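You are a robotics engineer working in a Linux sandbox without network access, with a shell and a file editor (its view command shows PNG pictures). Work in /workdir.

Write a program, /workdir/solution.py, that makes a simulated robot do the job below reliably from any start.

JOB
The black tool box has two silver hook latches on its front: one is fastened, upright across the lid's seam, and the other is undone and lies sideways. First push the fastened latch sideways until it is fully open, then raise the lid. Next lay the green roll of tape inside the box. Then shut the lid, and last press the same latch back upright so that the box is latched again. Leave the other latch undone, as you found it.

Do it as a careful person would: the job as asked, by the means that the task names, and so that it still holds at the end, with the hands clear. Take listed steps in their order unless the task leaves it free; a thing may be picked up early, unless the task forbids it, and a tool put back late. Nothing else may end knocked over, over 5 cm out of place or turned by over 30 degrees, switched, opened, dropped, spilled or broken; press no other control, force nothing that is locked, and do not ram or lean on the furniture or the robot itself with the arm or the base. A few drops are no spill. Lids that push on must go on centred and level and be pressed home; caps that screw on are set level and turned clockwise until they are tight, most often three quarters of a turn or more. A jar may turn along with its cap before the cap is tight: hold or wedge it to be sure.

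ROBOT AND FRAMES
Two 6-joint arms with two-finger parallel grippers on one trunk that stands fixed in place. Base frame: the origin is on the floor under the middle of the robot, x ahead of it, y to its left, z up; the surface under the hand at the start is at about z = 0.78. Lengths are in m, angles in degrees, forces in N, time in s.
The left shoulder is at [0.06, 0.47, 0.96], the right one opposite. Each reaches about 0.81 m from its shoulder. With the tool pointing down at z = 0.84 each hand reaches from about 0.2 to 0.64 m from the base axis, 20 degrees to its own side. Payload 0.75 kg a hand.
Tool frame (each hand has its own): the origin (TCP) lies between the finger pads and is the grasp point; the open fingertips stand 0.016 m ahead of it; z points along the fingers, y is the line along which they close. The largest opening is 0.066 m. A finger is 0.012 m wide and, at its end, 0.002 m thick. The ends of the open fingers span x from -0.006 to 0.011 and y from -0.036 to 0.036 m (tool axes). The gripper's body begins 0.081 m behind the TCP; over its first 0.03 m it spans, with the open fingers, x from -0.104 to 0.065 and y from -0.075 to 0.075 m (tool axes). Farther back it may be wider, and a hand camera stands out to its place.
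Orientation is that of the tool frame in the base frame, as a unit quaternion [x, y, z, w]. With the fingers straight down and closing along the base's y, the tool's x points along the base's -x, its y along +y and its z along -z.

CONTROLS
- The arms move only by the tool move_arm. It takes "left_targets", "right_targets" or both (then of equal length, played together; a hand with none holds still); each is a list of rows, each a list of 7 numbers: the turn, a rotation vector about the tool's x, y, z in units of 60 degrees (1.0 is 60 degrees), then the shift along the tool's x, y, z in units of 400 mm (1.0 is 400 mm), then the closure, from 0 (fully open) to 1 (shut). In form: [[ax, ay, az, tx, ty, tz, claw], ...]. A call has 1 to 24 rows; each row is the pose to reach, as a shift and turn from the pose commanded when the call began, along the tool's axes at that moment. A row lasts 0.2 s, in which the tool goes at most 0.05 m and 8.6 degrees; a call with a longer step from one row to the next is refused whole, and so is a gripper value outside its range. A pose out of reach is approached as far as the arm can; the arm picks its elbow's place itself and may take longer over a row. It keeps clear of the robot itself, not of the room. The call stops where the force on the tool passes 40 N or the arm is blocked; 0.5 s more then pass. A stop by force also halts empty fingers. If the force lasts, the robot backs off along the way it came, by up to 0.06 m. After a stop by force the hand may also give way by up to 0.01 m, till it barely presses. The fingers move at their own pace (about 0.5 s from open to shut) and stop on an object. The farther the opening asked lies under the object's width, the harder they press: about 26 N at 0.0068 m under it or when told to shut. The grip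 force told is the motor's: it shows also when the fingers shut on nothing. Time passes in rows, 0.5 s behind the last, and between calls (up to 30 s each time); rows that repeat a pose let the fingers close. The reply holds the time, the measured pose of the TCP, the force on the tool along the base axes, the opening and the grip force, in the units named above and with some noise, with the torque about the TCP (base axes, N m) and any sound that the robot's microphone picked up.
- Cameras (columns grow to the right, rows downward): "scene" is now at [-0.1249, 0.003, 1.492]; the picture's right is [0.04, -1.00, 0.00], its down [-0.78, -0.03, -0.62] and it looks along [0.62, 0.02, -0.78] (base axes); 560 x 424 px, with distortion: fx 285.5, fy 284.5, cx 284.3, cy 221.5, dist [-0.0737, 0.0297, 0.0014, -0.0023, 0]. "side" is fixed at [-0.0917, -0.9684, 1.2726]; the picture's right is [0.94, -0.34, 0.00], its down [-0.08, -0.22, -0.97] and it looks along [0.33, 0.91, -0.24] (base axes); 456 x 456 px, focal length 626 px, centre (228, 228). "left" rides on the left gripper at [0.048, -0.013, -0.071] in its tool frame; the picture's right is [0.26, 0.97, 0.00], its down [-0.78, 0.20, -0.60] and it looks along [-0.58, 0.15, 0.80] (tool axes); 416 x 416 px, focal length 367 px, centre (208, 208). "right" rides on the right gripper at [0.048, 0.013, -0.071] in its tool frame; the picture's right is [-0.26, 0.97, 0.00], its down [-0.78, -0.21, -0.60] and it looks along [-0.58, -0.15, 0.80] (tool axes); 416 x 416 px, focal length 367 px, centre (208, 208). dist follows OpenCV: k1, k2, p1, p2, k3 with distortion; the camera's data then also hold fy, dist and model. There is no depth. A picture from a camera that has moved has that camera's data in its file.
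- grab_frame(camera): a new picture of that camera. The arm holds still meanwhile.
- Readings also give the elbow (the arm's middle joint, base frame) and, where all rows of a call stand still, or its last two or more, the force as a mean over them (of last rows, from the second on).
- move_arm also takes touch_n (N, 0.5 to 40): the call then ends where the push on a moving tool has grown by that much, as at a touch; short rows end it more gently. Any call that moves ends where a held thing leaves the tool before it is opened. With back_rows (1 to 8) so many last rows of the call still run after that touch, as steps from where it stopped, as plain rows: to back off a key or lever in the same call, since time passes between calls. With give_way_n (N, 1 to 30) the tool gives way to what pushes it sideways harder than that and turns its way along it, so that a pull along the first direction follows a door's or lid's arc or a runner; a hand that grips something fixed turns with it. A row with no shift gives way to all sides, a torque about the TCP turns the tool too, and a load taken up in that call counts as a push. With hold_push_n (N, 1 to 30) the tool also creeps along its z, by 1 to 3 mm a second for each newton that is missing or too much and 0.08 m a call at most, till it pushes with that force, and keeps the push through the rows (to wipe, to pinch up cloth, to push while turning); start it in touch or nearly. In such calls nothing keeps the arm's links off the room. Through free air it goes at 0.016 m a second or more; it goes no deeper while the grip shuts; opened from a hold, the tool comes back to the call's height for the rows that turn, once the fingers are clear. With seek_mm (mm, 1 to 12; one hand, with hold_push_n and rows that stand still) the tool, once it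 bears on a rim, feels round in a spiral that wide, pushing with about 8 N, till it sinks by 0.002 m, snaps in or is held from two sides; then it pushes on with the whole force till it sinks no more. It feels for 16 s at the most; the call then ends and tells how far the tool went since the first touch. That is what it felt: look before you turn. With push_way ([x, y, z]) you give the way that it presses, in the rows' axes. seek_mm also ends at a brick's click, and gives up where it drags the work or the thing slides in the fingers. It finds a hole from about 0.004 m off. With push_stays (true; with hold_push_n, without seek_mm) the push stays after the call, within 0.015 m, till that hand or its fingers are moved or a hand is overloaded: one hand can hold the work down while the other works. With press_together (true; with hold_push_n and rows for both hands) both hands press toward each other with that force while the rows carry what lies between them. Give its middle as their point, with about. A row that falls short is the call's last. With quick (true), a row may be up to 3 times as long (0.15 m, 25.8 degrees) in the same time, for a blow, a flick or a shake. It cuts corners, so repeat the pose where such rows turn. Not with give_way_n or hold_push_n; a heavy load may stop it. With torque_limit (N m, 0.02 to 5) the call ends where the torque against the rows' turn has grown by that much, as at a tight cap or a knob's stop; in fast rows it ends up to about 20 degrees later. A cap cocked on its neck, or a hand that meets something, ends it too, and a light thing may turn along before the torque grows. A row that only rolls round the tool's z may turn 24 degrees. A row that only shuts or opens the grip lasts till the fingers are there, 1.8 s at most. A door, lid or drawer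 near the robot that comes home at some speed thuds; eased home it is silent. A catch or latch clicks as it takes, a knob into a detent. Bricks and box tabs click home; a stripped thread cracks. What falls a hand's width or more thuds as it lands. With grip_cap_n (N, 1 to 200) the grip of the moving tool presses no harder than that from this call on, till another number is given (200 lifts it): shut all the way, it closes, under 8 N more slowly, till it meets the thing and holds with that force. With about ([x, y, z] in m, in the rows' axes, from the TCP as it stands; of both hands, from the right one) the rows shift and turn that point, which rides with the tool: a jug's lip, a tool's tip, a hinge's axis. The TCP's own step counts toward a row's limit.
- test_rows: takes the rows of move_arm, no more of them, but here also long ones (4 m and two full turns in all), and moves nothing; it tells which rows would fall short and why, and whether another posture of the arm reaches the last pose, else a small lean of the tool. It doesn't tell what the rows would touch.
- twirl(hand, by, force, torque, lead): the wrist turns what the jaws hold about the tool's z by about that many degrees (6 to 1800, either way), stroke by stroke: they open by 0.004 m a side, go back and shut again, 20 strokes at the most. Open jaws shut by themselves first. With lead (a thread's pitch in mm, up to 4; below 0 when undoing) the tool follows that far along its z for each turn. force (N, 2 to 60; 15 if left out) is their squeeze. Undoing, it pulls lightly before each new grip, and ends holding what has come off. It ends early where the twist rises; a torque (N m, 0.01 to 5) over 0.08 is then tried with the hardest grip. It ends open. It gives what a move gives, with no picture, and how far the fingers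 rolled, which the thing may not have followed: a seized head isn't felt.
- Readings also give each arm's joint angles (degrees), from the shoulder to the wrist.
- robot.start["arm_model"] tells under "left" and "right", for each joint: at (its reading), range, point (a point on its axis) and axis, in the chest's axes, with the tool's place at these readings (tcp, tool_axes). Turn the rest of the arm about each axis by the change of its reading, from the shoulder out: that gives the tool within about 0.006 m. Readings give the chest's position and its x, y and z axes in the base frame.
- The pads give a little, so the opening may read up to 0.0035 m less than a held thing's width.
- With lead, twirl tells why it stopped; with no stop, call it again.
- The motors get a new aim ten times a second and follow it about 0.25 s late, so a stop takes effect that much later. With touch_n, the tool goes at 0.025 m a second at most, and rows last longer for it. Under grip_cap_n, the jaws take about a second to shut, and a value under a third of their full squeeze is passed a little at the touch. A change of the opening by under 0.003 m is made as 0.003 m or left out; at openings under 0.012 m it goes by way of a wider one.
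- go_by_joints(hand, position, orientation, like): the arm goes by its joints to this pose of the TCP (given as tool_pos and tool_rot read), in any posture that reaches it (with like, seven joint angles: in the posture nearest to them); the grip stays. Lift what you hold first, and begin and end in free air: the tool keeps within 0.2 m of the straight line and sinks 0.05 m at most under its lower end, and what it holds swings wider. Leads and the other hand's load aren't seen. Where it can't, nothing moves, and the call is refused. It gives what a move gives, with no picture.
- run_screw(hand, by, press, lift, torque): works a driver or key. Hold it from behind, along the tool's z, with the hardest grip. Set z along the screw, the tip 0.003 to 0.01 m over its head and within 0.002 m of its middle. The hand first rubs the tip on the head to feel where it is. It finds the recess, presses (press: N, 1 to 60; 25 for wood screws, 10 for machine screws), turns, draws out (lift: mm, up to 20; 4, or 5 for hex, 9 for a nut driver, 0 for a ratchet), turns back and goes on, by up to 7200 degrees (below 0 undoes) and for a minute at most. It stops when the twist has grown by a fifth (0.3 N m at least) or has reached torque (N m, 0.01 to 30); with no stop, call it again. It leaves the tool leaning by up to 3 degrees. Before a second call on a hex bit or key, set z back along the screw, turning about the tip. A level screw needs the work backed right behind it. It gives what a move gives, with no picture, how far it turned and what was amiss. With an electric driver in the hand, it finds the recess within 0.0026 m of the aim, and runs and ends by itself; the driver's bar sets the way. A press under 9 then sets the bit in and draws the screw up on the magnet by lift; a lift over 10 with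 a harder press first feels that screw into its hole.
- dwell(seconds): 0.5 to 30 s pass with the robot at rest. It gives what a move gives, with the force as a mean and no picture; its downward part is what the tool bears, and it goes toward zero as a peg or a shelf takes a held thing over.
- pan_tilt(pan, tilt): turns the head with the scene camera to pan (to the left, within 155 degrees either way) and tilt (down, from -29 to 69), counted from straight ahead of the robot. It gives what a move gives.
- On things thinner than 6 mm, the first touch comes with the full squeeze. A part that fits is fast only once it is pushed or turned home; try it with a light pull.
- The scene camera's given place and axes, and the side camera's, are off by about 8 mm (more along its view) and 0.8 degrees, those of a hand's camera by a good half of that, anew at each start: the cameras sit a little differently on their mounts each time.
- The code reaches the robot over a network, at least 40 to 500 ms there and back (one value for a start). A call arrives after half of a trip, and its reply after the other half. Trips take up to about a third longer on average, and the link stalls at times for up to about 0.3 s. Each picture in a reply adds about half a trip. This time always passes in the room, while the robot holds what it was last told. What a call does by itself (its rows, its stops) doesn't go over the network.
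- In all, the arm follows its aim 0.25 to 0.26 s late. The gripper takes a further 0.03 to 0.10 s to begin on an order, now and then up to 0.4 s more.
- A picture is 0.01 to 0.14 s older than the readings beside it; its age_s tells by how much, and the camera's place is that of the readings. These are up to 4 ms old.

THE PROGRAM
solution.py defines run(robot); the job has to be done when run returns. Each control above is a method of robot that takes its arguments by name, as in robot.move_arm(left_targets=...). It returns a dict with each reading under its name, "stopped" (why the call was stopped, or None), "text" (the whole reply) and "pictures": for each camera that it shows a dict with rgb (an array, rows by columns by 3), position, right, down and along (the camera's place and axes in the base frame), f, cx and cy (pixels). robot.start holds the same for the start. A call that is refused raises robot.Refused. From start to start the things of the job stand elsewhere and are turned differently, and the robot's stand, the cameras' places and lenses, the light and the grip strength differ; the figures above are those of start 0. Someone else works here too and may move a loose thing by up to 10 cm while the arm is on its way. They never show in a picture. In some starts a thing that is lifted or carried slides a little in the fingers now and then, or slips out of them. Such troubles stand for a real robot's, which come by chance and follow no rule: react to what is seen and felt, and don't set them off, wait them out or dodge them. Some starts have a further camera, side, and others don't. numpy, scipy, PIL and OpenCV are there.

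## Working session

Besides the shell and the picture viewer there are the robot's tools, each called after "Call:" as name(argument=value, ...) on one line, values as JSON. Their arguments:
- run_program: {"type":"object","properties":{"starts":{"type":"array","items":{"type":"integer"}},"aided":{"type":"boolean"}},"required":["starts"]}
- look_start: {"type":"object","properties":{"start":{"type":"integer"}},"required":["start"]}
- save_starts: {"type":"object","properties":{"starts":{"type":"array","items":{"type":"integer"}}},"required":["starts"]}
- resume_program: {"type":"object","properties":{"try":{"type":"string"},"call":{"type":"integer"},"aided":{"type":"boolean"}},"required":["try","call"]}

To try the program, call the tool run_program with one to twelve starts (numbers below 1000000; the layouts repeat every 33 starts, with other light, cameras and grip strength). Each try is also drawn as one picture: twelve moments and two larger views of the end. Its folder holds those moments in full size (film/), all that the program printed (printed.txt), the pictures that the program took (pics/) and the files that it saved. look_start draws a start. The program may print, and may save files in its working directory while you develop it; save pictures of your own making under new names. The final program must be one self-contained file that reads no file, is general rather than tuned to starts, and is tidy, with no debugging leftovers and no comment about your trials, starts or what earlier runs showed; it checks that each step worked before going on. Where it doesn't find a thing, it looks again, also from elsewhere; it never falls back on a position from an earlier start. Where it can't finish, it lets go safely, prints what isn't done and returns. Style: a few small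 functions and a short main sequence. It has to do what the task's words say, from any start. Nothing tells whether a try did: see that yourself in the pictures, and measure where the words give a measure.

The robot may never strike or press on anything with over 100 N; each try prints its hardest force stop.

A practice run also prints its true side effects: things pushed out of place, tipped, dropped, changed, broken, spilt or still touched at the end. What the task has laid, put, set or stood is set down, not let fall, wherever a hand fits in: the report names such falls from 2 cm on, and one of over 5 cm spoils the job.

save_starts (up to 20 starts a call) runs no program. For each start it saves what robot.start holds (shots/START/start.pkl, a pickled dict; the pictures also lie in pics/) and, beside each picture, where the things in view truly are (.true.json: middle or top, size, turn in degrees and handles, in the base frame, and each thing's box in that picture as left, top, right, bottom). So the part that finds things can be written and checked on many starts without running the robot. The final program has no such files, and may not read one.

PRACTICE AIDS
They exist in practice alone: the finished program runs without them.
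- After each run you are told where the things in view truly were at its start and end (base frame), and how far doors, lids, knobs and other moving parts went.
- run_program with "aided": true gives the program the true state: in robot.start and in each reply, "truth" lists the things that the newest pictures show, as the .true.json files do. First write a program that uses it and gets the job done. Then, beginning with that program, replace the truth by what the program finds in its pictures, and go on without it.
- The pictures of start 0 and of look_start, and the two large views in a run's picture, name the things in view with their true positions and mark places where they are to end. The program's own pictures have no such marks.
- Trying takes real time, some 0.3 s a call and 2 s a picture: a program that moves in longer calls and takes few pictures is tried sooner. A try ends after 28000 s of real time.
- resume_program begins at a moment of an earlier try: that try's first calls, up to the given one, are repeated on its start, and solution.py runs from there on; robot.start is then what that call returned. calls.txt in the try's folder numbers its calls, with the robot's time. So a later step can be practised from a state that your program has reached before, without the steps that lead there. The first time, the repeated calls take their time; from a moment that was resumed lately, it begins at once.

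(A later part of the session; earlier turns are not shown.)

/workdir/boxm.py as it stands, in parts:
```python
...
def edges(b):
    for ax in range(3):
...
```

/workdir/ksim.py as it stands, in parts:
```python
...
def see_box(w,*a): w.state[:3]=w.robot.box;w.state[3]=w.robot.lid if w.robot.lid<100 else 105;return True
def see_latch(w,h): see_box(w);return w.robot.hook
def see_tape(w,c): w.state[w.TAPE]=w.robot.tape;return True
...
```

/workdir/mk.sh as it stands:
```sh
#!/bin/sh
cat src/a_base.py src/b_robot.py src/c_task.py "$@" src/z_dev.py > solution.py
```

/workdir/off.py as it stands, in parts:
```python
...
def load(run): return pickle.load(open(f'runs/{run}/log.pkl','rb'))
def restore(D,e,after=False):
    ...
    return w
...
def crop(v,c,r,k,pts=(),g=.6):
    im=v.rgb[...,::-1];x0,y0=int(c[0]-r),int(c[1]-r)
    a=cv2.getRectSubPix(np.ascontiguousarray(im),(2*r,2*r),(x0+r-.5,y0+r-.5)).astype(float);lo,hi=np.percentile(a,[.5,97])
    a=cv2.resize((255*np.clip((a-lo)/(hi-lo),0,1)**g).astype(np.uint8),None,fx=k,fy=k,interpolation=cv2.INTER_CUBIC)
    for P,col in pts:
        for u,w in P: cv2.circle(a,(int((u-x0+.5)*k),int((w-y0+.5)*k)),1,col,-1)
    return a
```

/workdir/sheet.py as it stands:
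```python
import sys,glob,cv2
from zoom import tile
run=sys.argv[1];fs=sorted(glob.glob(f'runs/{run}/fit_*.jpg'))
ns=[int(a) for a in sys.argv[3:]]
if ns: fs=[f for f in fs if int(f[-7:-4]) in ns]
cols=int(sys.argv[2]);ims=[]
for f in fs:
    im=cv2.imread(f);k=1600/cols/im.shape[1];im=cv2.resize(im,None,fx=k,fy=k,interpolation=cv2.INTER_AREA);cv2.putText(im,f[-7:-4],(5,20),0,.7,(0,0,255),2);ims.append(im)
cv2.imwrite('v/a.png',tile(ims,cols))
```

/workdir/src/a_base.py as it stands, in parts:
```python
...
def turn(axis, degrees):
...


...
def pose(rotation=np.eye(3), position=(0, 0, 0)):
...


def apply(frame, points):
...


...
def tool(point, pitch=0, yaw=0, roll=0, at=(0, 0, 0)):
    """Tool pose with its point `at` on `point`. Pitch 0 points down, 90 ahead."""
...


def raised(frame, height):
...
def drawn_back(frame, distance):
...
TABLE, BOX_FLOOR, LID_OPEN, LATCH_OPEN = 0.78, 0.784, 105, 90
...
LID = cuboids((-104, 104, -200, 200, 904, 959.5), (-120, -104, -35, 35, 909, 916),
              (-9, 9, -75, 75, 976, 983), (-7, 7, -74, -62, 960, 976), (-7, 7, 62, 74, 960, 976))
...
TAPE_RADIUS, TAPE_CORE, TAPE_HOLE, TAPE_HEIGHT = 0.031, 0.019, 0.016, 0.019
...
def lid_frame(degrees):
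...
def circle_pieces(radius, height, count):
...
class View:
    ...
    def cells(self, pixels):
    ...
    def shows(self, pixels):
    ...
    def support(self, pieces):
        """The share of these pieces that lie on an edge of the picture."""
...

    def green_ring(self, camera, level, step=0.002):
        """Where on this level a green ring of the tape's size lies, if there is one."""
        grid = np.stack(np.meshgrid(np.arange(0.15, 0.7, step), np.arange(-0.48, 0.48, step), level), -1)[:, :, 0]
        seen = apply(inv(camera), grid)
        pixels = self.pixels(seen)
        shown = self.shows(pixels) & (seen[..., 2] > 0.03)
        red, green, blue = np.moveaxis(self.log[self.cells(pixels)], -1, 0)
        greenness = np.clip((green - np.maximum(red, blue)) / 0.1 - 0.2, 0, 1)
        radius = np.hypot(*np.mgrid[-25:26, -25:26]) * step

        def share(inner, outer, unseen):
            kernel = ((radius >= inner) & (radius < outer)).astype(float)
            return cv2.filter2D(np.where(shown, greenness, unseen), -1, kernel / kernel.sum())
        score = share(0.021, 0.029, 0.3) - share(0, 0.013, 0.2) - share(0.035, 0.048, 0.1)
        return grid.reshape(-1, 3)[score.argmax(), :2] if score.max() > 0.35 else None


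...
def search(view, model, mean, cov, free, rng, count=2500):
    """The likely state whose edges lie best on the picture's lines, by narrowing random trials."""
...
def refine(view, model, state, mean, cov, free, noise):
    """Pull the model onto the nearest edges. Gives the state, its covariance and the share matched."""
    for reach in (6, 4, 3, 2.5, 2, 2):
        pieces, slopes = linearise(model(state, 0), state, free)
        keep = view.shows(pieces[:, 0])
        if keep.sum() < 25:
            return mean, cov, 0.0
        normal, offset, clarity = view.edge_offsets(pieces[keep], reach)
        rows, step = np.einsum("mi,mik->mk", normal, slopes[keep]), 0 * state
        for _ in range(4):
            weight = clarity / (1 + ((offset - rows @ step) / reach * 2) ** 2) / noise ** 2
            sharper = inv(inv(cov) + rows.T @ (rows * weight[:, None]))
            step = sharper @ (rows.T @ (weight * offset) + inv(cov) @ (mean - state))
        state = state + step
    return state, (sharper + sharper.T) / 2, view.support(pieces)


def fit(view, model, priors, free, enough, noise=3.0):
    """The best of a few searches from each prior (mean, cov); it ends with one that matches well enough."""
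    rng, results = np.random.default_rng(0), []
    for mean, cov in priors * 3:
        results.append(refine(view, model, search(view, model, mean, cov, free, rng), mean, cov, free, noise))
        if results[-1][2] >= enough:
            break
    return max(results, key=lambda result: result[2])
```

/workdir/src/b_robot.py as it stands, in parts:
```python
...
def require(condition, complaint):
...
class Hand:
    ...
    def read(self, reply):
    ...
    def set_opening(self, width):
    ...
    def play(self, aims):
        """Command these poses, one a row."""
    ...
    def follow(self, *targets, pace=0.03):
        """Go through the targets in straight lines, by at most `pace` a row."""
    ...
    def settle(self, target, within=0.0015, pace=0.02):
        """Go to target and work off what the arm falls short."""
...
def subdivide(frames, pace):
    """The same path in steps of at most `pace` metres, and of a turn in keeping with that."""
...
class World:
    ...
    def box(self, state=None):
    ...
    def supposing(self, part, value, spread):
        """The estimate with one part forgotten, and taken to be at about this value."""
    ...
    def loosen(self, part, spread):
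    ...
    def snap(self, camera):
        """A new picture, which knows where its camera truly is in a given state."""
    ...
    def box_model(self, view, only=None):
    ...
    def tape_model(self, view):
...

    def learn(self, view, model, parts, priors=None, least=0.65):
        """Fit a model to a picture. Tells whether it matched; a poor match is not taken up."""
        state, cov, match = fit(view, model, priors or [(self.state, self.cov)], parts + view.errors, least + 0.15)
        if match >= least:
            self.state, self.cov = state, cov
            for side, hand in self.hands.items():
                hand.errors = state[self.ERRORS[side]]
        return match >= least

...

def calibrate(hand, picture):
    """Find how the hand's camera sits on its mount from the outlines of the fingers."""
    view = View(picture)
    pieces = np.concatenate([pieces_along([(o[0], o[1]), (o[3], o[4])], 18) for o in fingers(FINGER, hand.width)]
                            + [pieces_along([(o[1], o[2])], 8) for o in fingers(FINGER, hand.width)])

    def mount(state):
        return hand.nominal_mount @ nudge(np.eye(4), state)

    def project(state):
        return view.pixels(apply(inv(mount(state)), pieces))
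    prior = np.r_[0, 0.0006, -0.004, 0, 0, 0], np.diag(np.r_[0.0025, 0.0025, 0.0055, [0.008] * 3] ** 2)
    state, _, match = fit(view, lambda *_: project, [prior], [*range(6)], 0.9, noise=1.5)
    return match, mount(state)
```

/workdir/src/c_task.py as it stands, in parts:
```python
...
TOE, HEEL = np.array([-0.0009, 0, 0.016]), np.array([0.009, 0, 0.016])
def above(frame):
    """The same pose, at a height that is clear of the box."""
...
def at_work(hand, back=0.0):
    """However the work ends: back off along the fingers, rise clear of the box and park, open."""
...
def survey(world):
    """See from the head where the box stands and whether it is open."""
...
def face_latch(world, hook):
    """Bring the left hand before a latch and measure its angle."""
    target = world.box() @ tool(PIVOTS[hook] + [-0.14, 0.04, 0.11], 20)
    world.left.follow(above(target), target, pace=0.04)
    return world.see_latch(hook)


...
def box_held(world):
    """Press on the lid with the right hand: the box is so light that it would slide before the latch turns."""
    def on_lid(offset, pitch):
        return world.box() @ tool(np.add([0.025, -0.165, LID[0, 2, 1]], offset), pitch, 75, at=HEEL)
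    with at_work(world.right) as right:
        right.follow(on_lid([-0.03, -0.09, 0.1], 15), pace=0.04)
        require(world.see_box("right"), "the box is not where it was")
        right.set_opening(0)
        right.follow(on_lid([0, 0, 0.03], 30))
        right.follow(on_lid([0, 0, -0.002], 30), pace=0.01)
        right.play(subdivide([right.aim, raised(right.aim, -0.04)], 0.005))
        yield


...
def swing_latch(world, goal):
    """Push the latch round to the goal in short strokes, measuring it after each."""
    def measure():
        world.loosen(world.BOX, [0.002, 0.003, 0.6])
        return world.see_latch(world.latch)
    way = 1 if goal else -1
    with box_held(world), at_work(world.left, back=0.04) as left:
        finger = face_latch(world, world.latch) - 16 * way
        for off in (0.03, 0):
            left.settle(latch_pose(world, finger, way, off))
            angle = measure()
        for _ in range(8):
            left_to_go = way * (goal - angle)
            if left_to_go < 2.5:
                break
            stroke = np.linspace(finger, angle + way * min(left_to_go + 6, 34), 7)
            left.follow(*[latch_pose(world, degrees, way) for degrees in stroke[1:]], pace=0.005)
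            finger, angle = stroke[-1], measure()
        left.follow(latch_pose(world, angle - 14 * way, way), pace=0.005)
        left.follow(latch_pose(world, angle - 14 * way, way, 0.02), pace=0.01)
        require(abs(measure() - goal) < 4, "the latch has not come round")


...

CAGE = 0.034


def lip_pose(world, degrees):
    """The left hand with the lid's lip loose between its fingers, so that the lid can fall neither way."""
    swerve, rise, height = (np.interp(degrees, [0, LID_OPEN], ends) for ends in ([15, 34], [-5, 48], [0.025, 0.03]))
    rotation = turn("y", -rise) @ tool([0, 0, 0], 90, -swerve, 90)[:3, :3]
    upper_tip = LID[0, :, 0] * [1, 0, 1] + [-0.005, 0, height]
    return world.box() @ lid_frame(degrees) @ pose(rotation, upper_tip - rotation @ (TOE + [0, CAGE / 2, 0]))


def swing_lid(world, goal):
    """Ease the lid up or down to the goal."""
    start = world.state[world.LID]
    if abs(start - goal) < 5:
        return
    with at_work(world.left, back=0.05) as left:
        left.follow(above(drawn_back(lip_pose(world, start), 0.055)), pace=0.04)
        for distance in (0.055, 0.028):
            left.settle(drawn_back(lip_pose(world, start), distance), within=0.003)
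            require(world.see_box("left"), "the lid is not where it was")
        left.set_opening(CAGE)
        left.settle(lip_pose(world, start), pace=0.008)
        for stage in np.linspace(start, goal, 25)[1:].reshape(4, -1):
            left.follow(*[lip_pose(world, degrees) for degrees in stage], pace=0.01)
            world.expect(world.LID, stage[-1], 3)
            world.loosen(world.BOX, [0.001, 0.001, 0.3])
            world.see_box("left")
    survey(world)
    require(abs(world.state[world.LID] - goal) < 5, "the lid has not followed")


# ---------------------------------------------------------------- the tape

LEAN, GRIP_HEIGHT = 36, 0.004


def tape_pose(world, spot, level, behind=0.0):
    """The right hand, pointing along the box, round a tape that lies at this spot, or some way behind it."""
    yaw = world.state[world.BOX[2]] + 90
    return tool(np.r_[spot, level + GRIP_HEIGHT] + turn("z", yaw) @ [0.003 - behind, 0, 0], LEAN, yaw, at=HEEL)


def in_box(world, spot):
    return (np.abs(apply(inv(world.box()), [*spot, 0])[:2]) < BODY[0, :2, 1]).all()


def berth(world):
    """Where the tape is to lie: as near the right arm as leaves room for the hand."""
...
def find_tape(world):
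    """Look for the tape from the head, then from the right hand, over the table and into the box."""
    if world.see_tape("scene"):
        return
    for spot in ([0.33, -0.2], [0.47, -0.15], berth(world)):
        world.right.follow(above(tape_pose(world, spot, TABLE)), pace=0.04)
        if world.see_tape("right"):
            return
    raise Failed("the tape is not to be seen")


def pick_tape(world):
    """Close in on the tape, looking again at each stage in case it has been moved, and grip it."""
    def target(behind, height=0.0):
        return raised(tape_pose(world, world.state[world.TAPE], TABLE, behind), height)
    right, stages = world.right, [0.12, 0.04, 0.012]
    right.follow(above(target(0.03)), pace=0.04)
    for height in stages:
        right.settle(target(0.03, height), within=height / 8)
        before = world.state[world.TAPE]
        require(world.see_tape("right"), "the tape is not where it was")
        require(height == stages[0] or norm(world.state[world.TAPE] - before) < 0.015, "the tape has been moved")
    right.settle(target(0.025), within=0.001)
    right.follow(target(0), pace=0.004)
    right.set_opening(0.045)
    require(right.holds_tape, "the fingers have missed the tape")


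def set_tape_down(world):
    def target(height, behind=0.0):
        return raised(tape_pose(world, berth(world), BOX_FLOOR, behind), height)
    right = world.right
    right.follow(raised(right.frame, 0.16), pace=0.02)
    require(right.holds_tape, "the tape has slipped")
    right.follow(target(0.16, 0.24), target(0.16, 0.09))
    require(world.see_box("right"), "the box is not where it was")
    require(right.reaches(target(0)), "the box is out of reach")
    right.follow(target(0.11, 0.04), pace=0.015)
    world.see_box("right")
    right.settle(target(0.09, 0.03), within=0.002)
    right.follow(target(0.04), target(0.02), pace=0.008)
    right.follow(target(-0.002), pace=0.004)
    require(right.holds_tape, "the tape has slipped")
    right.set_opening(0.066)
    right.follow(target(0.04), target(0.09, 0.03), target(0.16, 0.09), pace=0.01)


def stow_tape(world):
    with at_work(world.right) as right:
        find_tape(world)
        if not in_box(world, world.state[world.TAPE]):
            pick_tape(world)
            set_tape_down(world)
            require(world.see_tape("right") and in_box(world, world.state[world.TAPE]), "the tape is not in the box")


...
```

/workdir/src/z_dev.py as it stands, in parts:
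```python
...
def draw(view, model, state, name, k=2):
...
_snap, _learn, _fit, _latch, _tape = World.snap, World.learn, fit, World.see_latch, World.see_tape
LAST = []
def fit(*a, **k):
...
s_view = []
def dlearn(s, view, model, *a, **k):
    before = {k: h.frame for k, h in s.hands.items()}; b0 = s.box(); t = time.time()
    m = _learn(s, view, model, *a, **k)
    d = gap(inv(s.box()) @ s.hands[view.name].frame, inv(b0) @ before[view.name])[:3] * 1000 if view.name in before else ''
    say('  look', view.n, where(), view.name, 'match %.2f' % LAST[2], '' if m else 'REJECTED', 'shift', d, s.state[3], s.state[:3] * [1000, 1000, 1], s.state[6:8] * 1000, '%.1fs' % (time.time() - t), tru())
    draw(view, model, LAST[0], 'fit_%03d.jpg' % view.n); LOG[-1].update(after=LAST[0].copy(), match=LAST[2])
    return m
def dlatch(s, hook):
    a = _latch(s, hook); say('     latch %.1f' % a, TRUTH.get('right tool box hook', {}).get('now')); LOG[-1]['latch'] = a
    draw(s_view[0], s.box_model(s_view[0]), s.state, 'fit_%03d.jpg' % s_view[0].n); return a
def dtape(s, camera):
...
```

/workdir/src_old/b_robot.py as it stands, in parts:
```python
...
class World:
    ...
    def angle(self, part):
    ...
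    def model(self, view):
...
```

```bash
cd /workdir && python3 - <<'E'
a=open('src/a_base.py').read()
a=a.replace('''    """Pull the model onto the nearest edges. Gives the state, its covariance and the share matched."""''','''    """Pull the model onto the nearest edges. Gives the state and its covariance."""''')
a=a.replace("            return mean, cov, 0.0\n","            return mean, cov\n").replace("(sharper + sharper.T) / 2, view.support(pieces)","(sharper + sharper.T) / 2")
a=a[:a.index('def fit(view')]+'''def fit(view, model, priors, free, enough, proof=None, noise=3.0):
    """The best (match, state, cov) of a few searches from each prior; one that is good enough ends them."""
    rng, results = np.random.default_rng(0), []
    for mean, cov in (priors * 3)[:max(3, len(priors))]:
        state, cov = refine(view, model, search(view, model, mean, cov, free, rng), mean, cov, free, noise)
        match = view.support(model(state, 0)(state))
        results.append((min(match, proof(state)) if proof else match, state, cov))
        if results[-1][0] >= enough:
            break
    return max(results, key=lambda result: result[0])
'''
old=a[a.index('    def green_ring'):a.index('        radius = np.hypot(*np.mgrid')]
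new='''    def greenness(self, pixels):
        red, green, blue = np.moveaxis(self.log[self.cells(pixels)], -1, 0)
        return np.clip((green - np.maximum(red, blue)) / 0.1 - 0.2, 0, 1)

    def green_ring(self, camera, level, step=0.002):
        """Where on this level a green ring of the tape's size lies, if there is one."""
        grid = np.stack(np.meshgrid(np.arange(0.15, 0.7, step), np.arange(-0.48, 0.48, step), level), -1)[:, :, 0]
        seen = apply(inv(camera), grid)
        pixels = self.pixels(seen)
        shown, greenness = self.shows(pixels) & (seen[..., 2] > 0.03), self.greenness(pixels)
'''
a=a.replace(old,new)
open('src/a_base.py','w').write(a)
s=open('src/b_robot.py').read()
old=s[s.index('    def learn('):s.index('def calibrate')]
new='''    def learn(self, view, model, parts, priors, proof=None, least=0.62):
        """Fit a model to a picture. Tells whether it matched; a poor match is not taken up."""
        match, state, cov = fit(view, model, priors, parts + view.errors, least + 0.15, proof)
        if match >= least:
            self.state, self.cov = state, cov
            for side, hand in self.hands.items():
                hand.errors = state[self.ERRORS[side]]
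        return match >= least

    def see_box(self, camera, lids=()):
        """Look at the box, whose lid may be at any of the given angles."""
        view = self.snap(camera)
        priors = [self.supposing(self.LID, lid, 2.5) for lid in lids] or [(self.state, self.cov)]
        return self.learn(view, self.box_model(view), [*self.BOX, self.LID], priors)

    def see_latch(self, hook, expected):
        """Look at the box from the left hand, and measure this latch's angle."""
        view, part = self.snap("left"), self.HOOKS[hook]
        priors = [self.supposing(part, angle, 7) for angle in (expected, *np.linspace(0, LATCH_OPEN, 6))]
        require(self.learn(view, self.box_model(view), [*self.BOX, part], priors,
                           lambda state: view.support(self.box_model(view, [part])(state, 0)(state))),
                "the latch is not to be seen")
        return self.state[part]

    def see_tape(self, camera):
        """Look for the tape by its colour. From a hand, its outline also tells how far off it is."""
        def green_share(state):
            ring = circle_pieces(0.025, TABLE + TAPE_HEIGHT, 30)[:, 0] + [*state[self.TAPE], 0]
            return view.greenness(view.pixels(apply(inv(view.camera(state)), ring))).mean() + 0.2
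        view = self.snap(camera)
        spot = view.green_ring(view.camera(self.state), TABLE + TAPE_HEIGHT)
        priors = [] if spot is None else [self.supposing(self.TAPE, spot, 0.012)]
        if camera != "scene":
            return self.learn(view, self.tape_model(view), self.TAPE, [(self.state, self.cov), *priors], green_share)
        if priors:
            self.state, self.cov = priors[0]
        return bool(priors)


'''
s=s.replace(old,new)
s=s.replace("state, _, match = fit(view, lambda *_","match, state, _ = fit(view, lambda *_")
open('src/b_robot.py','w').write(s)

s=open('src/c_task.py').read()
s=s.replace('''PIVOTS[hook] + [-0.14, 0.04, 0.11], 20)''','''PIVOTS[hook] + [-0.13, 0.02, 0.1], 20, -10)''')
s=s.replace("return world.see_latch(hook)","return world.see_latch(hook, world.state[world.HOOKS[hook]])")
s=s.replace('''        right.play(subdivide([right.aim, raised(right.aim, -0.04)], 0.005))
''','''        right.follow(on_lid([-0.004, -0.009, -0.042], 30), pace=0.005)
''')
s=s.replace('''    def measure():
        world.loosen(world.BOX, [0.002, 0.003, 0.6])
        return world.see_latch(world.latch)
''','''    def measure(expected):
        world.loosen(world.BOX, [0.002, 0.003, 0.6])
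        return world.see_latch(world.latch, np.clip(expected, 0, LATCH_OPEN))
''')
s=s.replace('''        finger = face_latch(world, world.latch) - 16 * way
''','''        angle = face_latch(world, world.latch)
        finger = angle - 16 * way
''')
s=s.replace("            angle = measure()\n","            angle = measure(angle)\n").replace("stroke[-1], measure()","stroke[-1], measure(stroke[-1])").replace("abs(measure() - goal)","abs(measure(angle) - goal)")
old=s[s.index('CAGE = '):s.index('# ---------------------------------------------------------------- the tape')]
new='''CAGE = 0.03


def lip_pose(world, degrees, way):
    """The left hand with the lid's lip loose between its fingers, so that the lid can fall neither way.

    To keep within reach, the hand turns less than the lid. The finger that drives the lid stays close
    to its wall: the lower one on the way up, the upper one on the way down.
    """
    swerve, rise = np.interp(degrees, [0, 80], [15, 34]), np.interp(degrees, [0, 72, LID_OPEN], [-5, 3, 45])
    rotation = turn("y", -rise) @ tool([0, 0, 0], 90, -swerve, 90)[:3, :3]
    height = -0.006 if way > 0 else np.interp(rise, [3, 45], [0.023, 0.027])
    tip = np.array([LID[0, 0, 0] - 0.005, 0, LID[0, 2, 0] + height]) - rotation @ (HEEL - [0, way * CAGE / 2, 0])
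    return world.box() @ lid_frame(degrees) @ pose(rotation, tip)


def swing_lid(world, goal):
    """Ease the lid up or down to the goal."""
    start, way = world.state[world.LID], 1 if goal else -1
    if abs(start - goal) < 6:
        return
    with at_work(world.left, back=0.05) as left:
        left.follow(above(drawn_back(lip_pose(world, start, way), 0.055)), pace=0.04)
        for distance in (0.055, 0.028):
            left.settle(drawn_back(lip_pose(world, start, way), distance), within=0.003)
            require(world.see_box("left"), "the lid is not where it was")
        left.set_opening(CAGE)
        left.settle(lip_pose(world, start, way), pace=0.008)
        for stage in np.linspace(start, goal, 25)[1:].reshape(4, -1):
            left.follow(*[lip_pose(world, degrees, way) for degrees in stage], pace=0.01)
            world.loosen(world.BOX, [0.001, 0.001, 0.3])
            world.see_box("left", [stage[-1]])
    survey(world)
    require(abs(world.state[world.LID] - goal) < 6, "the lid has not followed")


'''
s=s.replace(old,new)
old=s[s.index('def tape_pose'):s.index('def in_box')]
new='''def tape_pose(world, spot, level, behind=0.0, lean=LEAN):
    """The right hand, pointing along the box, round a tape that lies at this spot, or some way behind it."""
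    yaw = world.state[world.BOX[2]] + 90
    return tool(np.r_[spot, level + GRIP_HEIGHT] + turn("z", yaw) @ [0.003 - behind, 0, 0], lean, yaw, at=HEEL)


'''
s=s.replace(old,new)
s=s.replace("world.right.follow(above(tape_pose(world, spot, TABLE)), pace=0.04)","world.right.follow(tape_pose(world, spot, TABLE + 0.22, 0.14, 5), pace=0.04)")
old=s[s.index('def pick_tape'):s.index('def set_tape_down')]
new='''def pick_tape(world):
    """Close in on the tape, looking again at each stage in case it has been moved, and grip it."""
    def target(height, behind, lean=LEAN):
        return tape_pose(world, world.state[world.TAPE], TABLE + height, behind, lean)
    right = world.right
    right.follow(above(target(0.15, 0.1, 5)), target(0.15, 0.1, 5), pace=0.04)
    require(world.see_tape("right"), "the tape is not where it was")
    for height, behind in ((0.05, 0.07), (0.008, 0.042)):
        right.settle(target(height, behind), within=0.002)
        before = world.state[world.TAPE]
        require(world.see_tape("right") and norm(world.state[world.TAPE] - before) < 0.02, "the tape has been moved")
    right.settle(target(0, 0.028), within=0.001)
    right.follow(target(0, 0), pace=0.004)
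    right.set_opening(0.045)
    require(right.holds_tape, "the fingers have missed the tape")


'''
s=s.replace(old,new)
s=s.replace("return raised(tape_pose(world, berth(world), BOX_FLOOR, behind), height)","return tape_pose(world, berth(world), BOX_FLOOR + height, behind)")
s=s.replace('''    right.follow(target(0.04), target(0.09, 0.03), target(0.16, 0.09), pace=0.01)
''','''    right.follow(target(0.04), target(0.09, 0.03), target(0.16, 0.09), pace=0.01)
''')
s=s.replace('''            require(world.see_tape("right") and in_box''','''            right.follow(tape_pose(world, berth(world), TABLE + 0.22, 0.14, 5))
            require(world.see_tape("right") and in_box''')
open('src/c_task.py','w').write(s)
z=open('src/z_dev.py').read()
z=z.replace("'match %.2f' % LAST[2]","'match %.2f' % LAST[0]").replace("draw(view, model, LAST[0],","draw(view, model, LAST[1],").replace("after=LAST[0].copy(), match=LAST[2]","after=LAST[1].copy(), match=LAST[0]")
z=z.replace("""def dlatch(s, hook):
    a = _latch(s, hook);""","""def dlatch(s, hook, e):
    a = _latch(s, hook, e);""").replace("    draw(s_view[0], s.box_model(s_view[0]), s.state, 'fit_%03d.jpg' % s_view[0].n); return a","    return a").replace("d, s.state[3], s.state[:3]","d, s.state[3:4], s.state[:3]")
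open('src/z_dev.py','w').write(z)
k=open('ksim.py').read().replace("def see_latch(w,h)","def see_latch(w,h,e)")
open('ksim.py','w').write(k)
E
./mk.sh; python3 ksim.py 1 3 5 10 12 13 18 19 22 29 | cut -c1-120; python3 - <<'E'
exec(open('/workdir/off.py').read())
D=load('011_start0')
for e in D['log']:
    if e['where'] in('face_latch','swing_latch'):
        w=restore(D,e);t=time.time()
        try: a=w.see_latch(0,45)
        except Failed: a=-99
        print(e['n'],round(a,1),e['truth']['right tool box hook']['now'],round(time.time()-t,1))
E
```

```text
1 3 5 10 12 13 18 19 22 29 82 679
                      -dq    limit       q5     body    bodyF      lid     deck    deckF     base     clut    other
     prepareL 33   -13@18    16@18   100@19    281@5    296@1   215@29    355@1    371@1    203@1   390@12     86@5
     prepareR 33   -30@13    16@13     94@1    270@5   274@18    213@5    316@1    332@1    169@1    383@3   285@13
  find_fasteL 54    -11@3     27@1    66@13    199@1    197@1    146@1    190@1    205@1   162@13    388@1   174@18
  find_fasteL 24    -5@18     31@5    66@13    199@1    197@1    146@1    190@1    205@1   162@13    388@1   174@18
  find_fasteL 25    -11@3     24@1    83@13    258@5    266@5    205@5   277@18   292@18   181@13    406@3   200@18
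  swing_latcR 70   -12@13     34@1    77@19    246@1    257@1     0@-1    301@3    310@3   172@19    338@1   235@22
  swing_latcR 72      0@1    35@10    77@19    246@1    257@1     0@-1    301@3    310@3   192@22    338@1   235@22
  swing_latcR 73     -7@1    33@22    48@19    136@1    148@1     0@-1    227@3    224@3   183@10    229@1   197@22
  swing_latcR 74    -2@10    33@22    42@19    106@1    117@1     0@-1    199@3    193@3   183@10    199@1   200@22
  swing_latcR 75     -1@1    33@22    34@19     75@1     85@1     0@-1    163@3    154@3   183@10    168@1   213@22
  swing_latcL 54    -11@3     27@1    66@13    199@1    197@1    146@1    190@1    205@1   162@13    388@1    132@1
 swing_latcL 101    -8@13    20@18    50@13     70@1     69@1     39@1      9@1     18@1   160@13    290@1     69@1
 swing_latcL 108     -1@1    18@18    47@13     70@1     71@1     41@1     11@3     20@1   172@13    291@1     51@1
 swing_latcL 110     -1@1    18@18    48@13     82@1     81@1     47@1     61@1     72@1   174@13    294@1     52@1
 swing_latcL 111    -2@13    19@18    49@13     92@5     92@5     57@5     70@1     81@1   176@13    307@1     58@5
  swing_latcL 24   -13@18     9@18    52@13    116@1    115@1     81@1     79@1     90@1   178@13    328@1     82@1
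  swing_latcL 25   -34@18     24@1    72@13    218@5    232@5    179@5   227@18   237@18   172@13    406@3   156@22
  swing_latcR 24    -5@10    34@22    34@19     75@1     85@1     0@-1    163@3    154@3   184@10    168@1   193@22
  swing_latcR 25   -15@22     32@1    59@19    199@5    211@5     0@-1    275@3    280@3    169@1    299@1   220@22
  swing_latcR 26      0@1     32@1     94@1   284@18   281@19     0@-1    316@1    332@1    169@1    413@1    540@1
  swing_lidL 139    -11@5    23@13     55@5    174@1    167@1     62@1    161@1    161@1    66@13    333@3   283@18
  swing_lidL 141    -7@13    15@13     52@5     96@1    111@1     41@1     18@1     17@3    30@13    313@3   287@18
  swing_lidL 143      0@1    17@13     52@5     96@1    111@1     41@1     18@1     17@3    45@13    313@3   309@19
  swing_lidL 144     -2@3    17@13     49@5     69@1     84@1     20@1     16@3     15@3    47@13    292@3   296@19
  swing_lidL 146   -13@13    18@13    21@13     69@1     85@1     25@1     15@3     14@3    45@13    296@3   254@18
   swing_lidL 24    -7@13    15@13     55@5     87@1    103@1     54@1     16@3     16@3    32@13    328@3   281@18
   swing_lidL 25   -13@10     24@1     60@5    178@5    172@5     90@5    168@3    165@3    73@13    356@3   283@18
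   swing_lidL 26      0@1     24@1    102@1   282@22    298@1    136@5    356@1    372@1    203@1    406@3    540@1
  pick_tapeR 189    -10@1    30@29     63@3   154@19   154@19    71@29    191@3    197@3    69@12    284@3   345@22
  pick_tapeR 192    -24@3    26@12     24@3    87@19    87@19    76@29    34@12     23@3    57@12    200@3   378@22
  pick_tapeR 195    -6@12    26@12     23@3    71@19    71@19    67@19    29@12    23@12    58@12    188@3   434@22
  pick_tapeR 196     -1@1    26@12     21@3    46@19    46@19    40@19    28@22    23@12    58@12    172@3   412@22
  pick_tapeR 197      0@1    27@12     21@3    46@19    46@19    40@19    28@22    23@12    58@12    172@3   412@22
 set_tape_dR 205    -10@3    27@12     21@3    58@19    58@19    40@29    41@22    29@12    58@12    180@3   331@22
 set_tape_dR 207    -8@13    34@22     35@3     86@1    101@1    43@29    165@3    164@3    84@12    183@1   205@13
 set_tape_dR 210    -4@13    21@13    32@19     29@1     41@1     53@1    142@3    126@3   174@10    139@1   195@22
 set_tape_dR 212     -2@3    18@13    29@19     21@1     23@1     48@1    126@3    109@3   172@10    124@1   199@22
 set_tape_dR 213    -4@13     2@13    23@19     15@1     15@1     41@1     77@3     65@3   168@10     66@1   205@22
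 set_tape_dR 214     -1@5     0@13    21@19     15@1     15@1     41@1     67@3     61@3   168@10     51@1   249@22
 set_tape_dR 216      0@1     0@13    21@19     15@1     15@1     41@1     67@3     61@3   168@10     51@1   266@22
 set_tape_dR 217    -5@13     1@13    21@19     15@1     15@1     41@1     70@3     62@3   168@10     56@1   200@22
  stow_tapeR 226   -30@13     9@10    48@19    112@1    128@1     72@1    199@3    196@3   169@10    207@1   176@22
   stow_tapeR 24     -6@3     9@10    81@19   176@13   191@13     85@1   226@13    270@3   169@10    276@1   180@13
   stow_tapeR 25   -33@13    29@10    86@13   221@10   233@10     93@3   301@13   304@13    169@1    322@1   206@22
6 0.5 0.0 1.3
18 0.3 0.0 1.3
22 -0.5 0.0 1.1
25 -0.4 0.0 1.1
27 29.3 30.2 0.5
29 48.9 50.1 3.6
31 73.2 73.2 3.4
33 90.3 90.0 3.0
48 72.3 90.0 4.4
51 91.4 90.0 3.0
54 93.0 90.0 3.6
56 90.1 90.0 2.9
58 91.6 90.0 3.5
60 90.5 90.0 3.1
62 90.5 90.0 3.2
64 90.6 90.0 3.5
67 91.6 90.0 3.0
```

Call:
run_program(starts=[0], aided=true)

```text
start 0: the program ran to its end; ended at 173 s after 105 calls; force stops 0; side effects: insulating tape is still touched; insulating tape was dropped, not set down; insulating tape was let fall 27 cm into its place; picture: runs/012_start0/film.png
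truly, at the start (base frame, m): right tool box hook middle [0.279, 0.032, 0.905], turned to 0.0 degrees (shut 0.0, open 90.0); tool box lid middle [0.388, 0.15, 0.947], turned to -0.0 degrees (shut 0.0, open 105.0); insulating tape middle [0.409, -0.116, 0.789], turned -10.0 degrees; left tool box hook middle [0.279, 0.238, 0.875], turned to 90.0 degrees (shut 0.0, open 90.0); tool box middle [0.39, 0.15, 0.841], turned -90.0 degrees; spare heating element middle [0.578, 0.109, 0.793], turned 60.0 degrees; steel parts dish middle [0.57, 0.28, 0.801], turned -90.0 degrees; stick of solder middle [0.59, 0.17, 0.782], turned -84.0 degrees; soldering iron rest middle [0.569, -0.03, 0.8], turned -90.0 degrees
truly, at the end (base frame, m): right tool box hook middle [0.279, 0.013, 0.875], turned to 90.0 degrees (shut 0.0, open 90.0); tool box lid middle [0.565, 0.15, 0.998], turned to 105.0 degrees (shut 0.0, open 105.0); insulating tape middle [0.205, -0.337, 0.788], turned -130.0 degrees; tool box top [0.39, 0.15, 0.784], turned -90.0 degrees; left tool box hook middle [0.279, 0.237, 0.875], turned to 90.0 degrees (shut 0.0, open 90.0); tool box middle [0.39, 0.15, 0.841], turned -90.0 degrees; tin of nuts middle [0.535, 0.4, 0.8], turned -90.0 degrees
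truly, parts that move: right tool box hook turns from 0 (shut) to 90 (open) degrees: 0 at the start, 0 to 90 on the way, 90 at the end; tool box lid turns from 0 (shut) to 105 (open) degrees: -0 at the start, -0 to 105 on the way, 105 at the end; left tool box hook turns from 0 (shut) to 90 (open) degrees: 90 at the start, 90 to 90 on the way, 90 at the end; amplifier treble knob turns from -135 (shut) to 135 (open) degrees: -0 at the start, -0 to -0 on the way, -0 at the end; amplifier bass knob turns from -135 (shut) to 135 (open) degrees: -0 at the start, -0 to -0 on the way, -0 at the end; amplifier volume knob turns from -135 (shut) to 135 (open) degrees: -0 at the start, -0 to -0 on the way, -0 at the end; test bulb switch turns from -11 (shut) to 11 (open) degrees: -11 at the start, -11 to -11 on the way, -11 at the end
   !! 84 move_arm ['heard: thud']
stow_tape, try 1: the box is not where it was
stow_tape, try 2: the tape is not where it was
stow_tape, try 3: the tape is not where it was
stow_tape, try 4: the tape is not where it was
Stopped (giving up). Not done: lay the tape in the box, shut the lid, fasten the latch
calls 105 time 173.2 low matches [(32, 0.72), (67, 0.71), (81, 0.0), (89, 0.57), (96, 0.54), (103, 0.55)]
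```

```bash
cd /workdir && cut -c1-250 runs/012_start0/notes.txt | sed 's/lead \[[^]]*\]//' | awk 'NR>8' | grep -v "at_work" | head -90;  python3 sheet.py 012_start0 4 50 52 54 56 66 67 69 70 71 72 73 74 81 89 96
```

```text
CHECKPOINT 2 8
  look 10 survey scene match 0.90  shift  [-1.] [389.  151.1   0.7] [0. 0.] 0.4s T h 0.0 l -0.0 b [0.39, 0.15] -90.0 t [0.409, -0.116, 0.789] 0
move 11 box_held right err [ 1.5  0.3 -6.9] F [-13.3 -15.   -9.8] w 65.9  T h 0.0 l -0.0 b [0.39, 0.15] -90.0 t [0.409, -0.116, 0.789] 0
  look 12 box_held right match 0.93  shift [ 0.7  6.2 -0.5] [-0.4] [388.1 153.   -0.1] [0. 0.] 0.5s T h 0.0 l -0.0 b [0.39, 0.15] -90.0 t [0.409, -0.116, 0.789] 0
move 14 box_held right err [-2.7  0.8 -0.1] F [3.1 0.8 6.6] w 0.0  T h 0.0 l -0.0 b [0.39, 0.15] -90.0 t [0.409, -0.116, 0.789] 0
move 15 box_held right err [2.1 0.1 0.7] F [2.2 1.6 9.6] w 0.0  T h 0.0 l -0.0 b [0.39, 0.15] -90.0 t [0.409, -0.116, 0.789] 0
move 16 box_held right err [ 5.4  7.9 40.5] F [ 7.3  6.  34.8] w 0.0  T h 0.0 l -0.0 b [0.39, 0.15] -90.0 t [0.409, -0.116, 0.789] 0
move 17 face_latch left err [-2.8  2.1 -6.7] F [ 0.8 -1.6  6.7] w 65.9  T h 0.0 l -0.0 b [0.39, 0.15] -90.0 t [0.409, -0.116, 0.789] 0
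  look 18 face_latch left match 0.88  shift [-2.5  3.1  2.2] [-0.5] [388.6 152.    0.1] [0. 0.] 0.7s T h 0.0 l -0.0 b [0.39, 0.15] -90.0 t [0.409, -0.116, 0.789] 0
     latch 1.1 0.0
move 19 swing_latch left err [ 1.  -1.5  0.7] F [-2.9 14.1  0.8] w 65.9  T h 0.0 l -0.0 b [0.39, 0.15] -90.0 t [0.409, -0.116, 0.789] 0
move 20 swing_latch left err [-0.7 -0.1 -1.5] F [  1.9 -16.   -3.2] w 65.9  T h 0.0 l -0.0 b [0.39, 0.15] -90.0 t [0.409, -0.116, 0.789] 0
move 21 swing_latch left err [ 1.2  1.  -1.7] F [  1.2 -16.4  -3.3] w 65.9  T h 0.0 l -0.0 b [0.39, 0.15] -90.0 t [0.409, -0.116, 0.789] 0
move 22 swing_latch left err [-1.1 -1.9  1.2] F [-0.5 -3.6 -6.9] w 65.9  T h 0.0 l -0.0 b [0.39, 0.15] -90.0 t [0.409, -0.116, 0.789] 0
  look 23 swing_latch left match 0.85  shift [-0.6  4.   1.2] [-0.5] [389.2 150.1   0.3] [0. 0.] 0.6s T h 0.0 l -0.0 b [0.39, 0.15] -90.0 t [0.409, -0.116, 0.789] 0
     latch -0.5 0.0
move 24 swing_latch left err [3.4 1.8 3.1] F [-3.6 14.1  0.8] w 65.9  T h 0.0 l -0.0 b [0.39, 0.15] -90.0 t [0.409, -0.116, 0.789] 0
move 25 swing_latch left err [-0.2  0.1 -1. ] F [-0.5 14.7 -0.1] w 65.9  T h 0.0 l -0.0 b [0.39, 0.15] -90.0 t [0.409, -0.116, 0.789] 0
  look 26 swing_latch left match 0.83  shift [ 0.2  0.7 -0.4] [-0.5] [389.2 149.7   0.4] [0. 0.] 0.6s T h 0.0 l -0.0 b [0.39, 0.15] -90.0 t [0.409, -0.116, 0.789] 0
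     latch -0.7 0.0
move 27 swing_latch left err [-1.6 -0.6  0.5] F [-2.1 19.7  0.8] w 65.9  T h 33.4 l -0.0 b [0.39, 0.15] -90.0 t [0.409, -0.116, 0.789] 0
  look 28 swing_latch left match 0.82  shift [ 1.4 -0.1 -0.4] [-0.5] [389.1 149.6   0.2] [0. 0.] 0.6s T h 33.5 l -0.0 b [0.39, 0.15] -90.0 t [0.409, -0.116, 0.789] 0
     latch 32.6 33.5
move 29 swing_latch left err [-0.3 -1.5  2. ] F [-0.9  9.7  5.9] w 65.9  T h 66.9 l -0.0 b [0.39, 0.15] -90.0 t [0.409, -0.116, 0.789] 0
  look 30 swing_latch left match 0.91  shift [ 3.  -0.4 -2. ] [-0.5] [388.3 151.2  -0.1] [0. 0.] 2.7s T h 67.0 l -0.0 b [0.39, 0.15] -90.0 t [0.409, -0.116, 0.789] 0
     latch 67.9 67.0
move 31 swing_latch left err [ 0.6 -0.3  3.9] F [ 1.2 -5.3 10.1] w 65.9  T h 90.0 l -0.0 b [0.39, 0.15] -90.0 t [0.409, -0.116, 0.789] 0
  look 32 swing_latch left match 0.72  shift [-1.   0.2 -0.1] [-0.5] [388.3 151.2   0.1] [0. 0.] 3.7s T h 90.0 l -0.0 b [0.39, 0.15] -90.0 t [0.409, -0.116, 0.789] 0
     latch 90.1 90.0
move 33 swing_latch left err [-1.3  1.5 -7.4] F [ 0.1  2.8 -7.2] w 65.9  T h 90.0 l -0.0 b [0.39, 0.15] -90.0 t [0.409, -0.116, 0.789] 0
move 34 swing_latch left err [ 0.1  0.8 -3.7] F [  3.7 -19.2  -6. ] w 65.9  T h 90.0 l -0.0 b [0.39, 0.15] -90.0 t [0.409, -0.116, 0.789] 0
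  look 35 swing_latch left match 0.79  shift [-2.8  0.3  0.7] [-0.5] [389.1 150.6   0.4] [0. 0.] 0.6s T h 90.0 l -0.0 b [0.39, 0.15] -90.0 t [0.409, -0.116, 0.789] 0
     latch 91.2 90.0
CHECKPOINT 3 40
  look 42 survey scene match 0.92  shift  [-0.8] [389.1 152.4   0.2] [0. 0.] 0.5s T h 90.0 l -0.0 b [0.39, 0.15] -90.0 t [0.409, -0.116, 0.789] 0
move 43 swing_lid left err [-4.5 -4.8 -0.3] F [-1.  -0.9  5.3] w 65.9  T h 90.0 l -0.0 b [0.39, 0.15] -90.0 t [0.409, -0.116, 0.789] 0
move 44 swing_lid left err [ 2.2 -0.3  1.6] F [-0.2  8.4  7.2] w 65.9  T h 90.0 l -0.0 b [0.39, 0.15] -90.0 t [0.409, -0.116, 0.789] 0
  look 45 swing_lid left match 0.91  shift [-1.   0.  -2.7] [-0.5] [391.5 150.9  -0.3] [0. 0.] 0.5s T h 90.0 l -0.0 b [0.39, 0.15] -90.0 t [0.409, -0.116, 0.789] 0
move 46 swing_lid left err [-1.3 -1.9 -0.2] F [-2.   1.7  5.2] w 65.9  T h 90.0 l -0.0 b [0.39, 0.15] -90.0 t [0.409, -0.116, 0.789] 0
  look 47 swing_lid left match 0.93  shift [-0.4  0.1 -0.1] [-0.5] [391.7 150.7  -0.4] [0. 0.] 0.5s T h 90.0 l -0.0 b [0.39, 0.15] -90.0 t [0.409, -0.116, 0.789] 0
move 49 swing_lid left err [ 0.9 -0.3 -0.6] F [-2.6  8.5  5.5] w 30.1  T h 90.0 l -0.0 b [0.39, 0.15] -90.0 t [0.409, -0.116, 0.789] 0
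move 50 swing_lid left err [-4.   0.4 -4.3] F [ -2.3  -1.9 -11.8] w 30.4  T h 90.0 l 22.3 b [0.39, 0.15] -90.0 t [0.409, -0.116, 0.789] 0
  look 51 swing_lid left match 0.79  shift [ 0.1 -0.9  3.2] [22.3] [392.5 149.8  -0.4] [0. 0.] 0.5s T h 90.0 l 22.3 b [0.39, 0.15] -90.0 t [0.409, -0.116, 0.789] 0
move 52 swing_lid left err [-1.4 -0.4  1.1] F [-9.1  8.8 -8. ] w 30.1  T h 90.0 l 49.2 b [0.39, 0.15] -90.0 t [0.409, -0.116, 0.789] 0
  look 53 swing_lid left match 0.84  shift [4.4 2.5 1.8] [50.3] [392.7 148.4  -0.3] [0. 0.] 0.4s T h 90.0 l 49.2 b [0.39, 0.15] -90.0 t [0.409, -0.116, 0.789] 0
move 54 swing_lid left err [2.5 0.8 2.9] F [-13.1   7.7  -9. ] w 30.1  T h 90.0 l 80.7 b [0.39, 0.15] -90.0 t [0.409, -0.116, 0.789] 0
  look 55 swing_lid left match 0.78  shift [-2.2  2.8  0.4] [81.5] [393.7 146.6  -0.2] [0. 0.] 0.5s T h 90.0 l 80.7 b [0.39, 0.15] -90.0 t [0.409, -0.116, 0.789] 0
move 56 swing_lid left err [ 0.7 -1.2 -1.2] F [-18.1   9.4  -8. ] w 30.1  T h 90.0 l 105.0 b [0.39, 0.15] -90.0 t [0.409, -0.116, 0.789] 0
  look 57 swing_lid left match 0.82  shift [ 0.   0.9 -2.4] [106.] [393.9 146.6  -0.3] [0. 0.] 0.5s T h 90.0 l 105.0 b [0.39, 0.15] -90.0 t [0.409, -0.116, 0.789] 0
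  look 62 survey scene match 0.89  shift  [104.7] [390.8 147.1  -0.4] [0. 0.] 0.5s T h 90.0 l 105.0 b [0.39, 0.15] -90.0 t [0.409, -0.116, 0.789] 0
CHECKPOINT 4 62
  look 64 survey scene match 0.90  shift  [104.9] [390.5 147.   -0.4] [0. 0.] 0.5s T h 90.0 l 105.0 b [0.39, 0.15] -90.0 t [0.409, -0.116, 0.789] 0
     tape 65 scene True [ 408. -120.] T h 90.0 l 105.0 b [0.39, 0.15] -90.0 t [0.409, -0.116, 0.789] 0
move 66 pick_tape right err [-1.4  2.6 -6.8] F [1.3 1.5 6. ] w 65.6  T h 90.0 l 105.0 b [0.39, 0.15] -90.0 t [0.409, -0.116, 0.789] 0
  look 67 pick_tape right match 0.71  shift [-0.3 -0.1 -0.5] [104.9] [390.4 146.8  -0.4] [ 410.3 -120.1] 0.4s T h 90.0 l 105.0 b [0.39, 0.15] -90.0 t [0.409, -0.116, 0.789] 0
     tape 67 right True [ 410.3 -120.1] T h 90.0 l 105.0 b [0.39, 0.15] -90.0 t [0.409, -0.116, 0.789] 0
move 68 pick_tape right err [-2.4  5.1  1.4] F [2.5 1.  6.3] w 65.6  T h 90.0 l 105.0 b [0.39, 0.15] -90.0 t [0.409, -0.116, 0.789] 0
move 69 pick_tape right err [ 0.  -0.6 -1.1] F [10.6  5.6 -4.7] w 65.6  T h 90.0 l 105.0 b [0.39, 0.15] -90.0 t [0.409, -0.116, 0.789] 0
  look 70 pick_tape right match 0.77  shift [1.  0.2 1.9] [104.9] [390.1 146.4  -0.5] [ 407.9 -121.2] 0.4s T h 90.0 l 105.0 b [0.39, 0.15] -90.0 t [0.409, -0.116, 0.789] 0
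     tape 70 right True [ 407.9 -121.2] T h 90.0 l 105.0 b [0.39, 0.15] -90.0 t [0.409, -0.116, 0.789] 0
move 71 pick_tape right err [-1.1  2.1  3.7] F [-10.3  -8.2   5.2] w 65.6  T h 90.0 l 105.0 b [0.39, 0.15] -90.0 t [0.409, -0.116, 0.789] 0
move 72 pick_tape right err [ 0.  -0.2 -0.3] F [-11.7  -4.4   4.2] w 65.6  T h 90.0 l 105.0 b [0.39, 0.15] -90.0 t [0.409, -0.116, 0.789] 0
  look 73 pick_tape right match 0.79  shift [ 0.  -0.2 -0.5] [104.9] [390.3 146.5  -0.5] [ 408.6 -121. ] 0.1s T h 90.0 l 105.0 b [0.39, 0.15] -90.0 t [0.409, -0.116, 0.789] 0
     tape 73 right True [ 408.6 -121. ] T h 90.0 l 105.0 b [0.39, 0.15] -90.0 t [0.409, -0.116, 0.789] 0
move 74 pick_tape right err [ 0.4  1.4 -0.1] F [-9.4 -7.9  6. ] w 65.6  T h 90.0 l 105.0 b [0.39, 0.15] -90.0 t [0.409, -0.116, 0.789] 0
move 75 pick_tape right err [-1.2 -2.1 -2.8] F [12.5  7.2 -8.1] w 65.6  T h 90.0 l 105.0 b [0.39, 0.15] -90.0 t [0.409, -0.116, 0.789] 0
move 76 pick_tape right err [ 0.8  0.3 -0.1] F [ 0.1 -2.1 -8.3] w 65.6  T h 90.0 l 105.0 b [0.39, 0.15] -90.0 t [0.409, -0.116, 0.789] 0
move 77 pick_tape right err [ 3.1 -0.8  1.8] F [-11.2  -8.5   4.3] w 65.6  T h 90.0 l 105.0 b [0.39, 0.15] -90.0 t [0.409, -0.116, 0.789] 0
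move 79 set_tape_dow right err [-1.4 -0.4 -5.5] F [-0.8  0.7 -9.7] w 58.9  T h 90.0 l 105.0 b [0.39, 0.15] -90.0 t [0.41, -0.118, 0.945] 2
move 80 set_tape_dow right err [ 2.3 -1.8  7.1] F [-11.7 -13.7  -3.7] w 58.9  T h 90.0 l 105.0 b [0.39, 0.15] -90.0 t [0.379, 0.003, 0.957] 5
  look 81 set_tape_dow right match 0.00 REJECTED shift [0. 0. 0.] [104.9] [390.3 146.5  -0.5] [ 408.6 -121. ] 0.9s T h 90.0 l 105.0 b [0.39, 0.15] -90.0 t [0.379, 0.003, 0.957] 5
   !! 84 move_arm ['heard: thud']
  look 86 survey scene match 0.91  shift  [104.9] [390.5 146.9  -0.6] [ 408.5 -121. ] 0.4s T h 90.0 l 105.0 b [0.39, 0.15] -90.0 t [0.206, -0.337, 0.789] 19
     tape 87 scene True [ 202. -342.] T h 90.0 l 105.0 b [0.39, 0.15] -90.0 t [0.206, -0.337, 0.789] 19
move 88 pick_tape right err [ 0.4 -1.1 -2.9] F [-2.5  1.7  8.2] w 65.9  T h 90.0 l 105.0 b [0.39, 0.15] -90.0 t [0.206, -0.337, 0.789] 19
  look 89 pick_tape right match 0.57 REJECTED shift [0. 0. 0.] [104.9] [390.5 146.9  -0.6] [ 202. -342.] 0.4s T h 90.0 l 105.0 b [0.39, 0.15] -90.0 t [0.206, -0.337, 0.789] 19
     tape 89 right False [ 202. -342.] T h 90.0 l 105.0 b [0.39, 0.15] -90.0 t [0.206, -0.337, 0.789] 19
  look 93 survey scene match 0.90  shift  [105.] [390.2 146.8  -0.6] [ 202. -342.] 0.4s T h 90.0 l 105.0 b [0.39, 0.15] -90.0 t [0.206, -0.337, 0.789] 21
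     tape 94 scene True [ 202. -342.] T h 90.0 l 105.0 b [0.39, 0.15] -90.0 t [0.206, -0.337, 0.789] 21
move 95 pick_tape right err [0.2 0.5 0.5] F [-2.6 -1.3  7.1] w 65.9  T h 90.0 l 105.0 b [0.39, 0.15] -90.0 t [0.205, -0.337, 0.788] 23
  look 96 pick_tape right match 0.54 REJECTED shift [0. 0. 0.] [105.] [390.2 146.8  -0.6] [ 202. -342.] 0.4s T h 90.0 l 105.0 b [0.39, 0.15] -90.0 t [0.205, -0.337, 0.788] 23
     tape 96 right False [ 202. -342.] T h 90.0 l 105.0 b [0.39, 0.15] -90.0 t [0.205, -0.337, 0.788] 23
  look 100 survey scene match 0.91  shift  [105.1] [390.2 146.8  -0.6] [ 202. -342.] 0.4s T h 90.0 l 105.0 b [0.39, 0.15] -90.0 t [0.205, -0.337, 0.788] 24
     tape 101 scene True [ 200. -342.] T h 90.0 l 105.0 b [0.39, 0.15] -90.0 t [0.205, -0.337, 0.788] 24
move 102 pick_tape right err [-1.4 -1.4  0.6] F [-2.9 -2.1  8.6] w 65.9  T h 90.0 l 105.0 b [0.39, 0.15] -90.0 t [0.205, -0.337, 0.788] 26
  look 103 pick_tape right match 0.55 REJECTED shift [0. 0. 0.] [105.1] [390.2 146.8  -0.6] [ 200. -342.] 0.4s T h 90.0 l 105.0 b [0.39, 0.15] -90.0 t [0.205, -0.337, 0.788] 26
     tape 103 right False [ 200. -342.] T h 90.0 l 105.0 b [0.39, 0.15] -90.0 t [0.205, -0.337, 0.788] 26
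```

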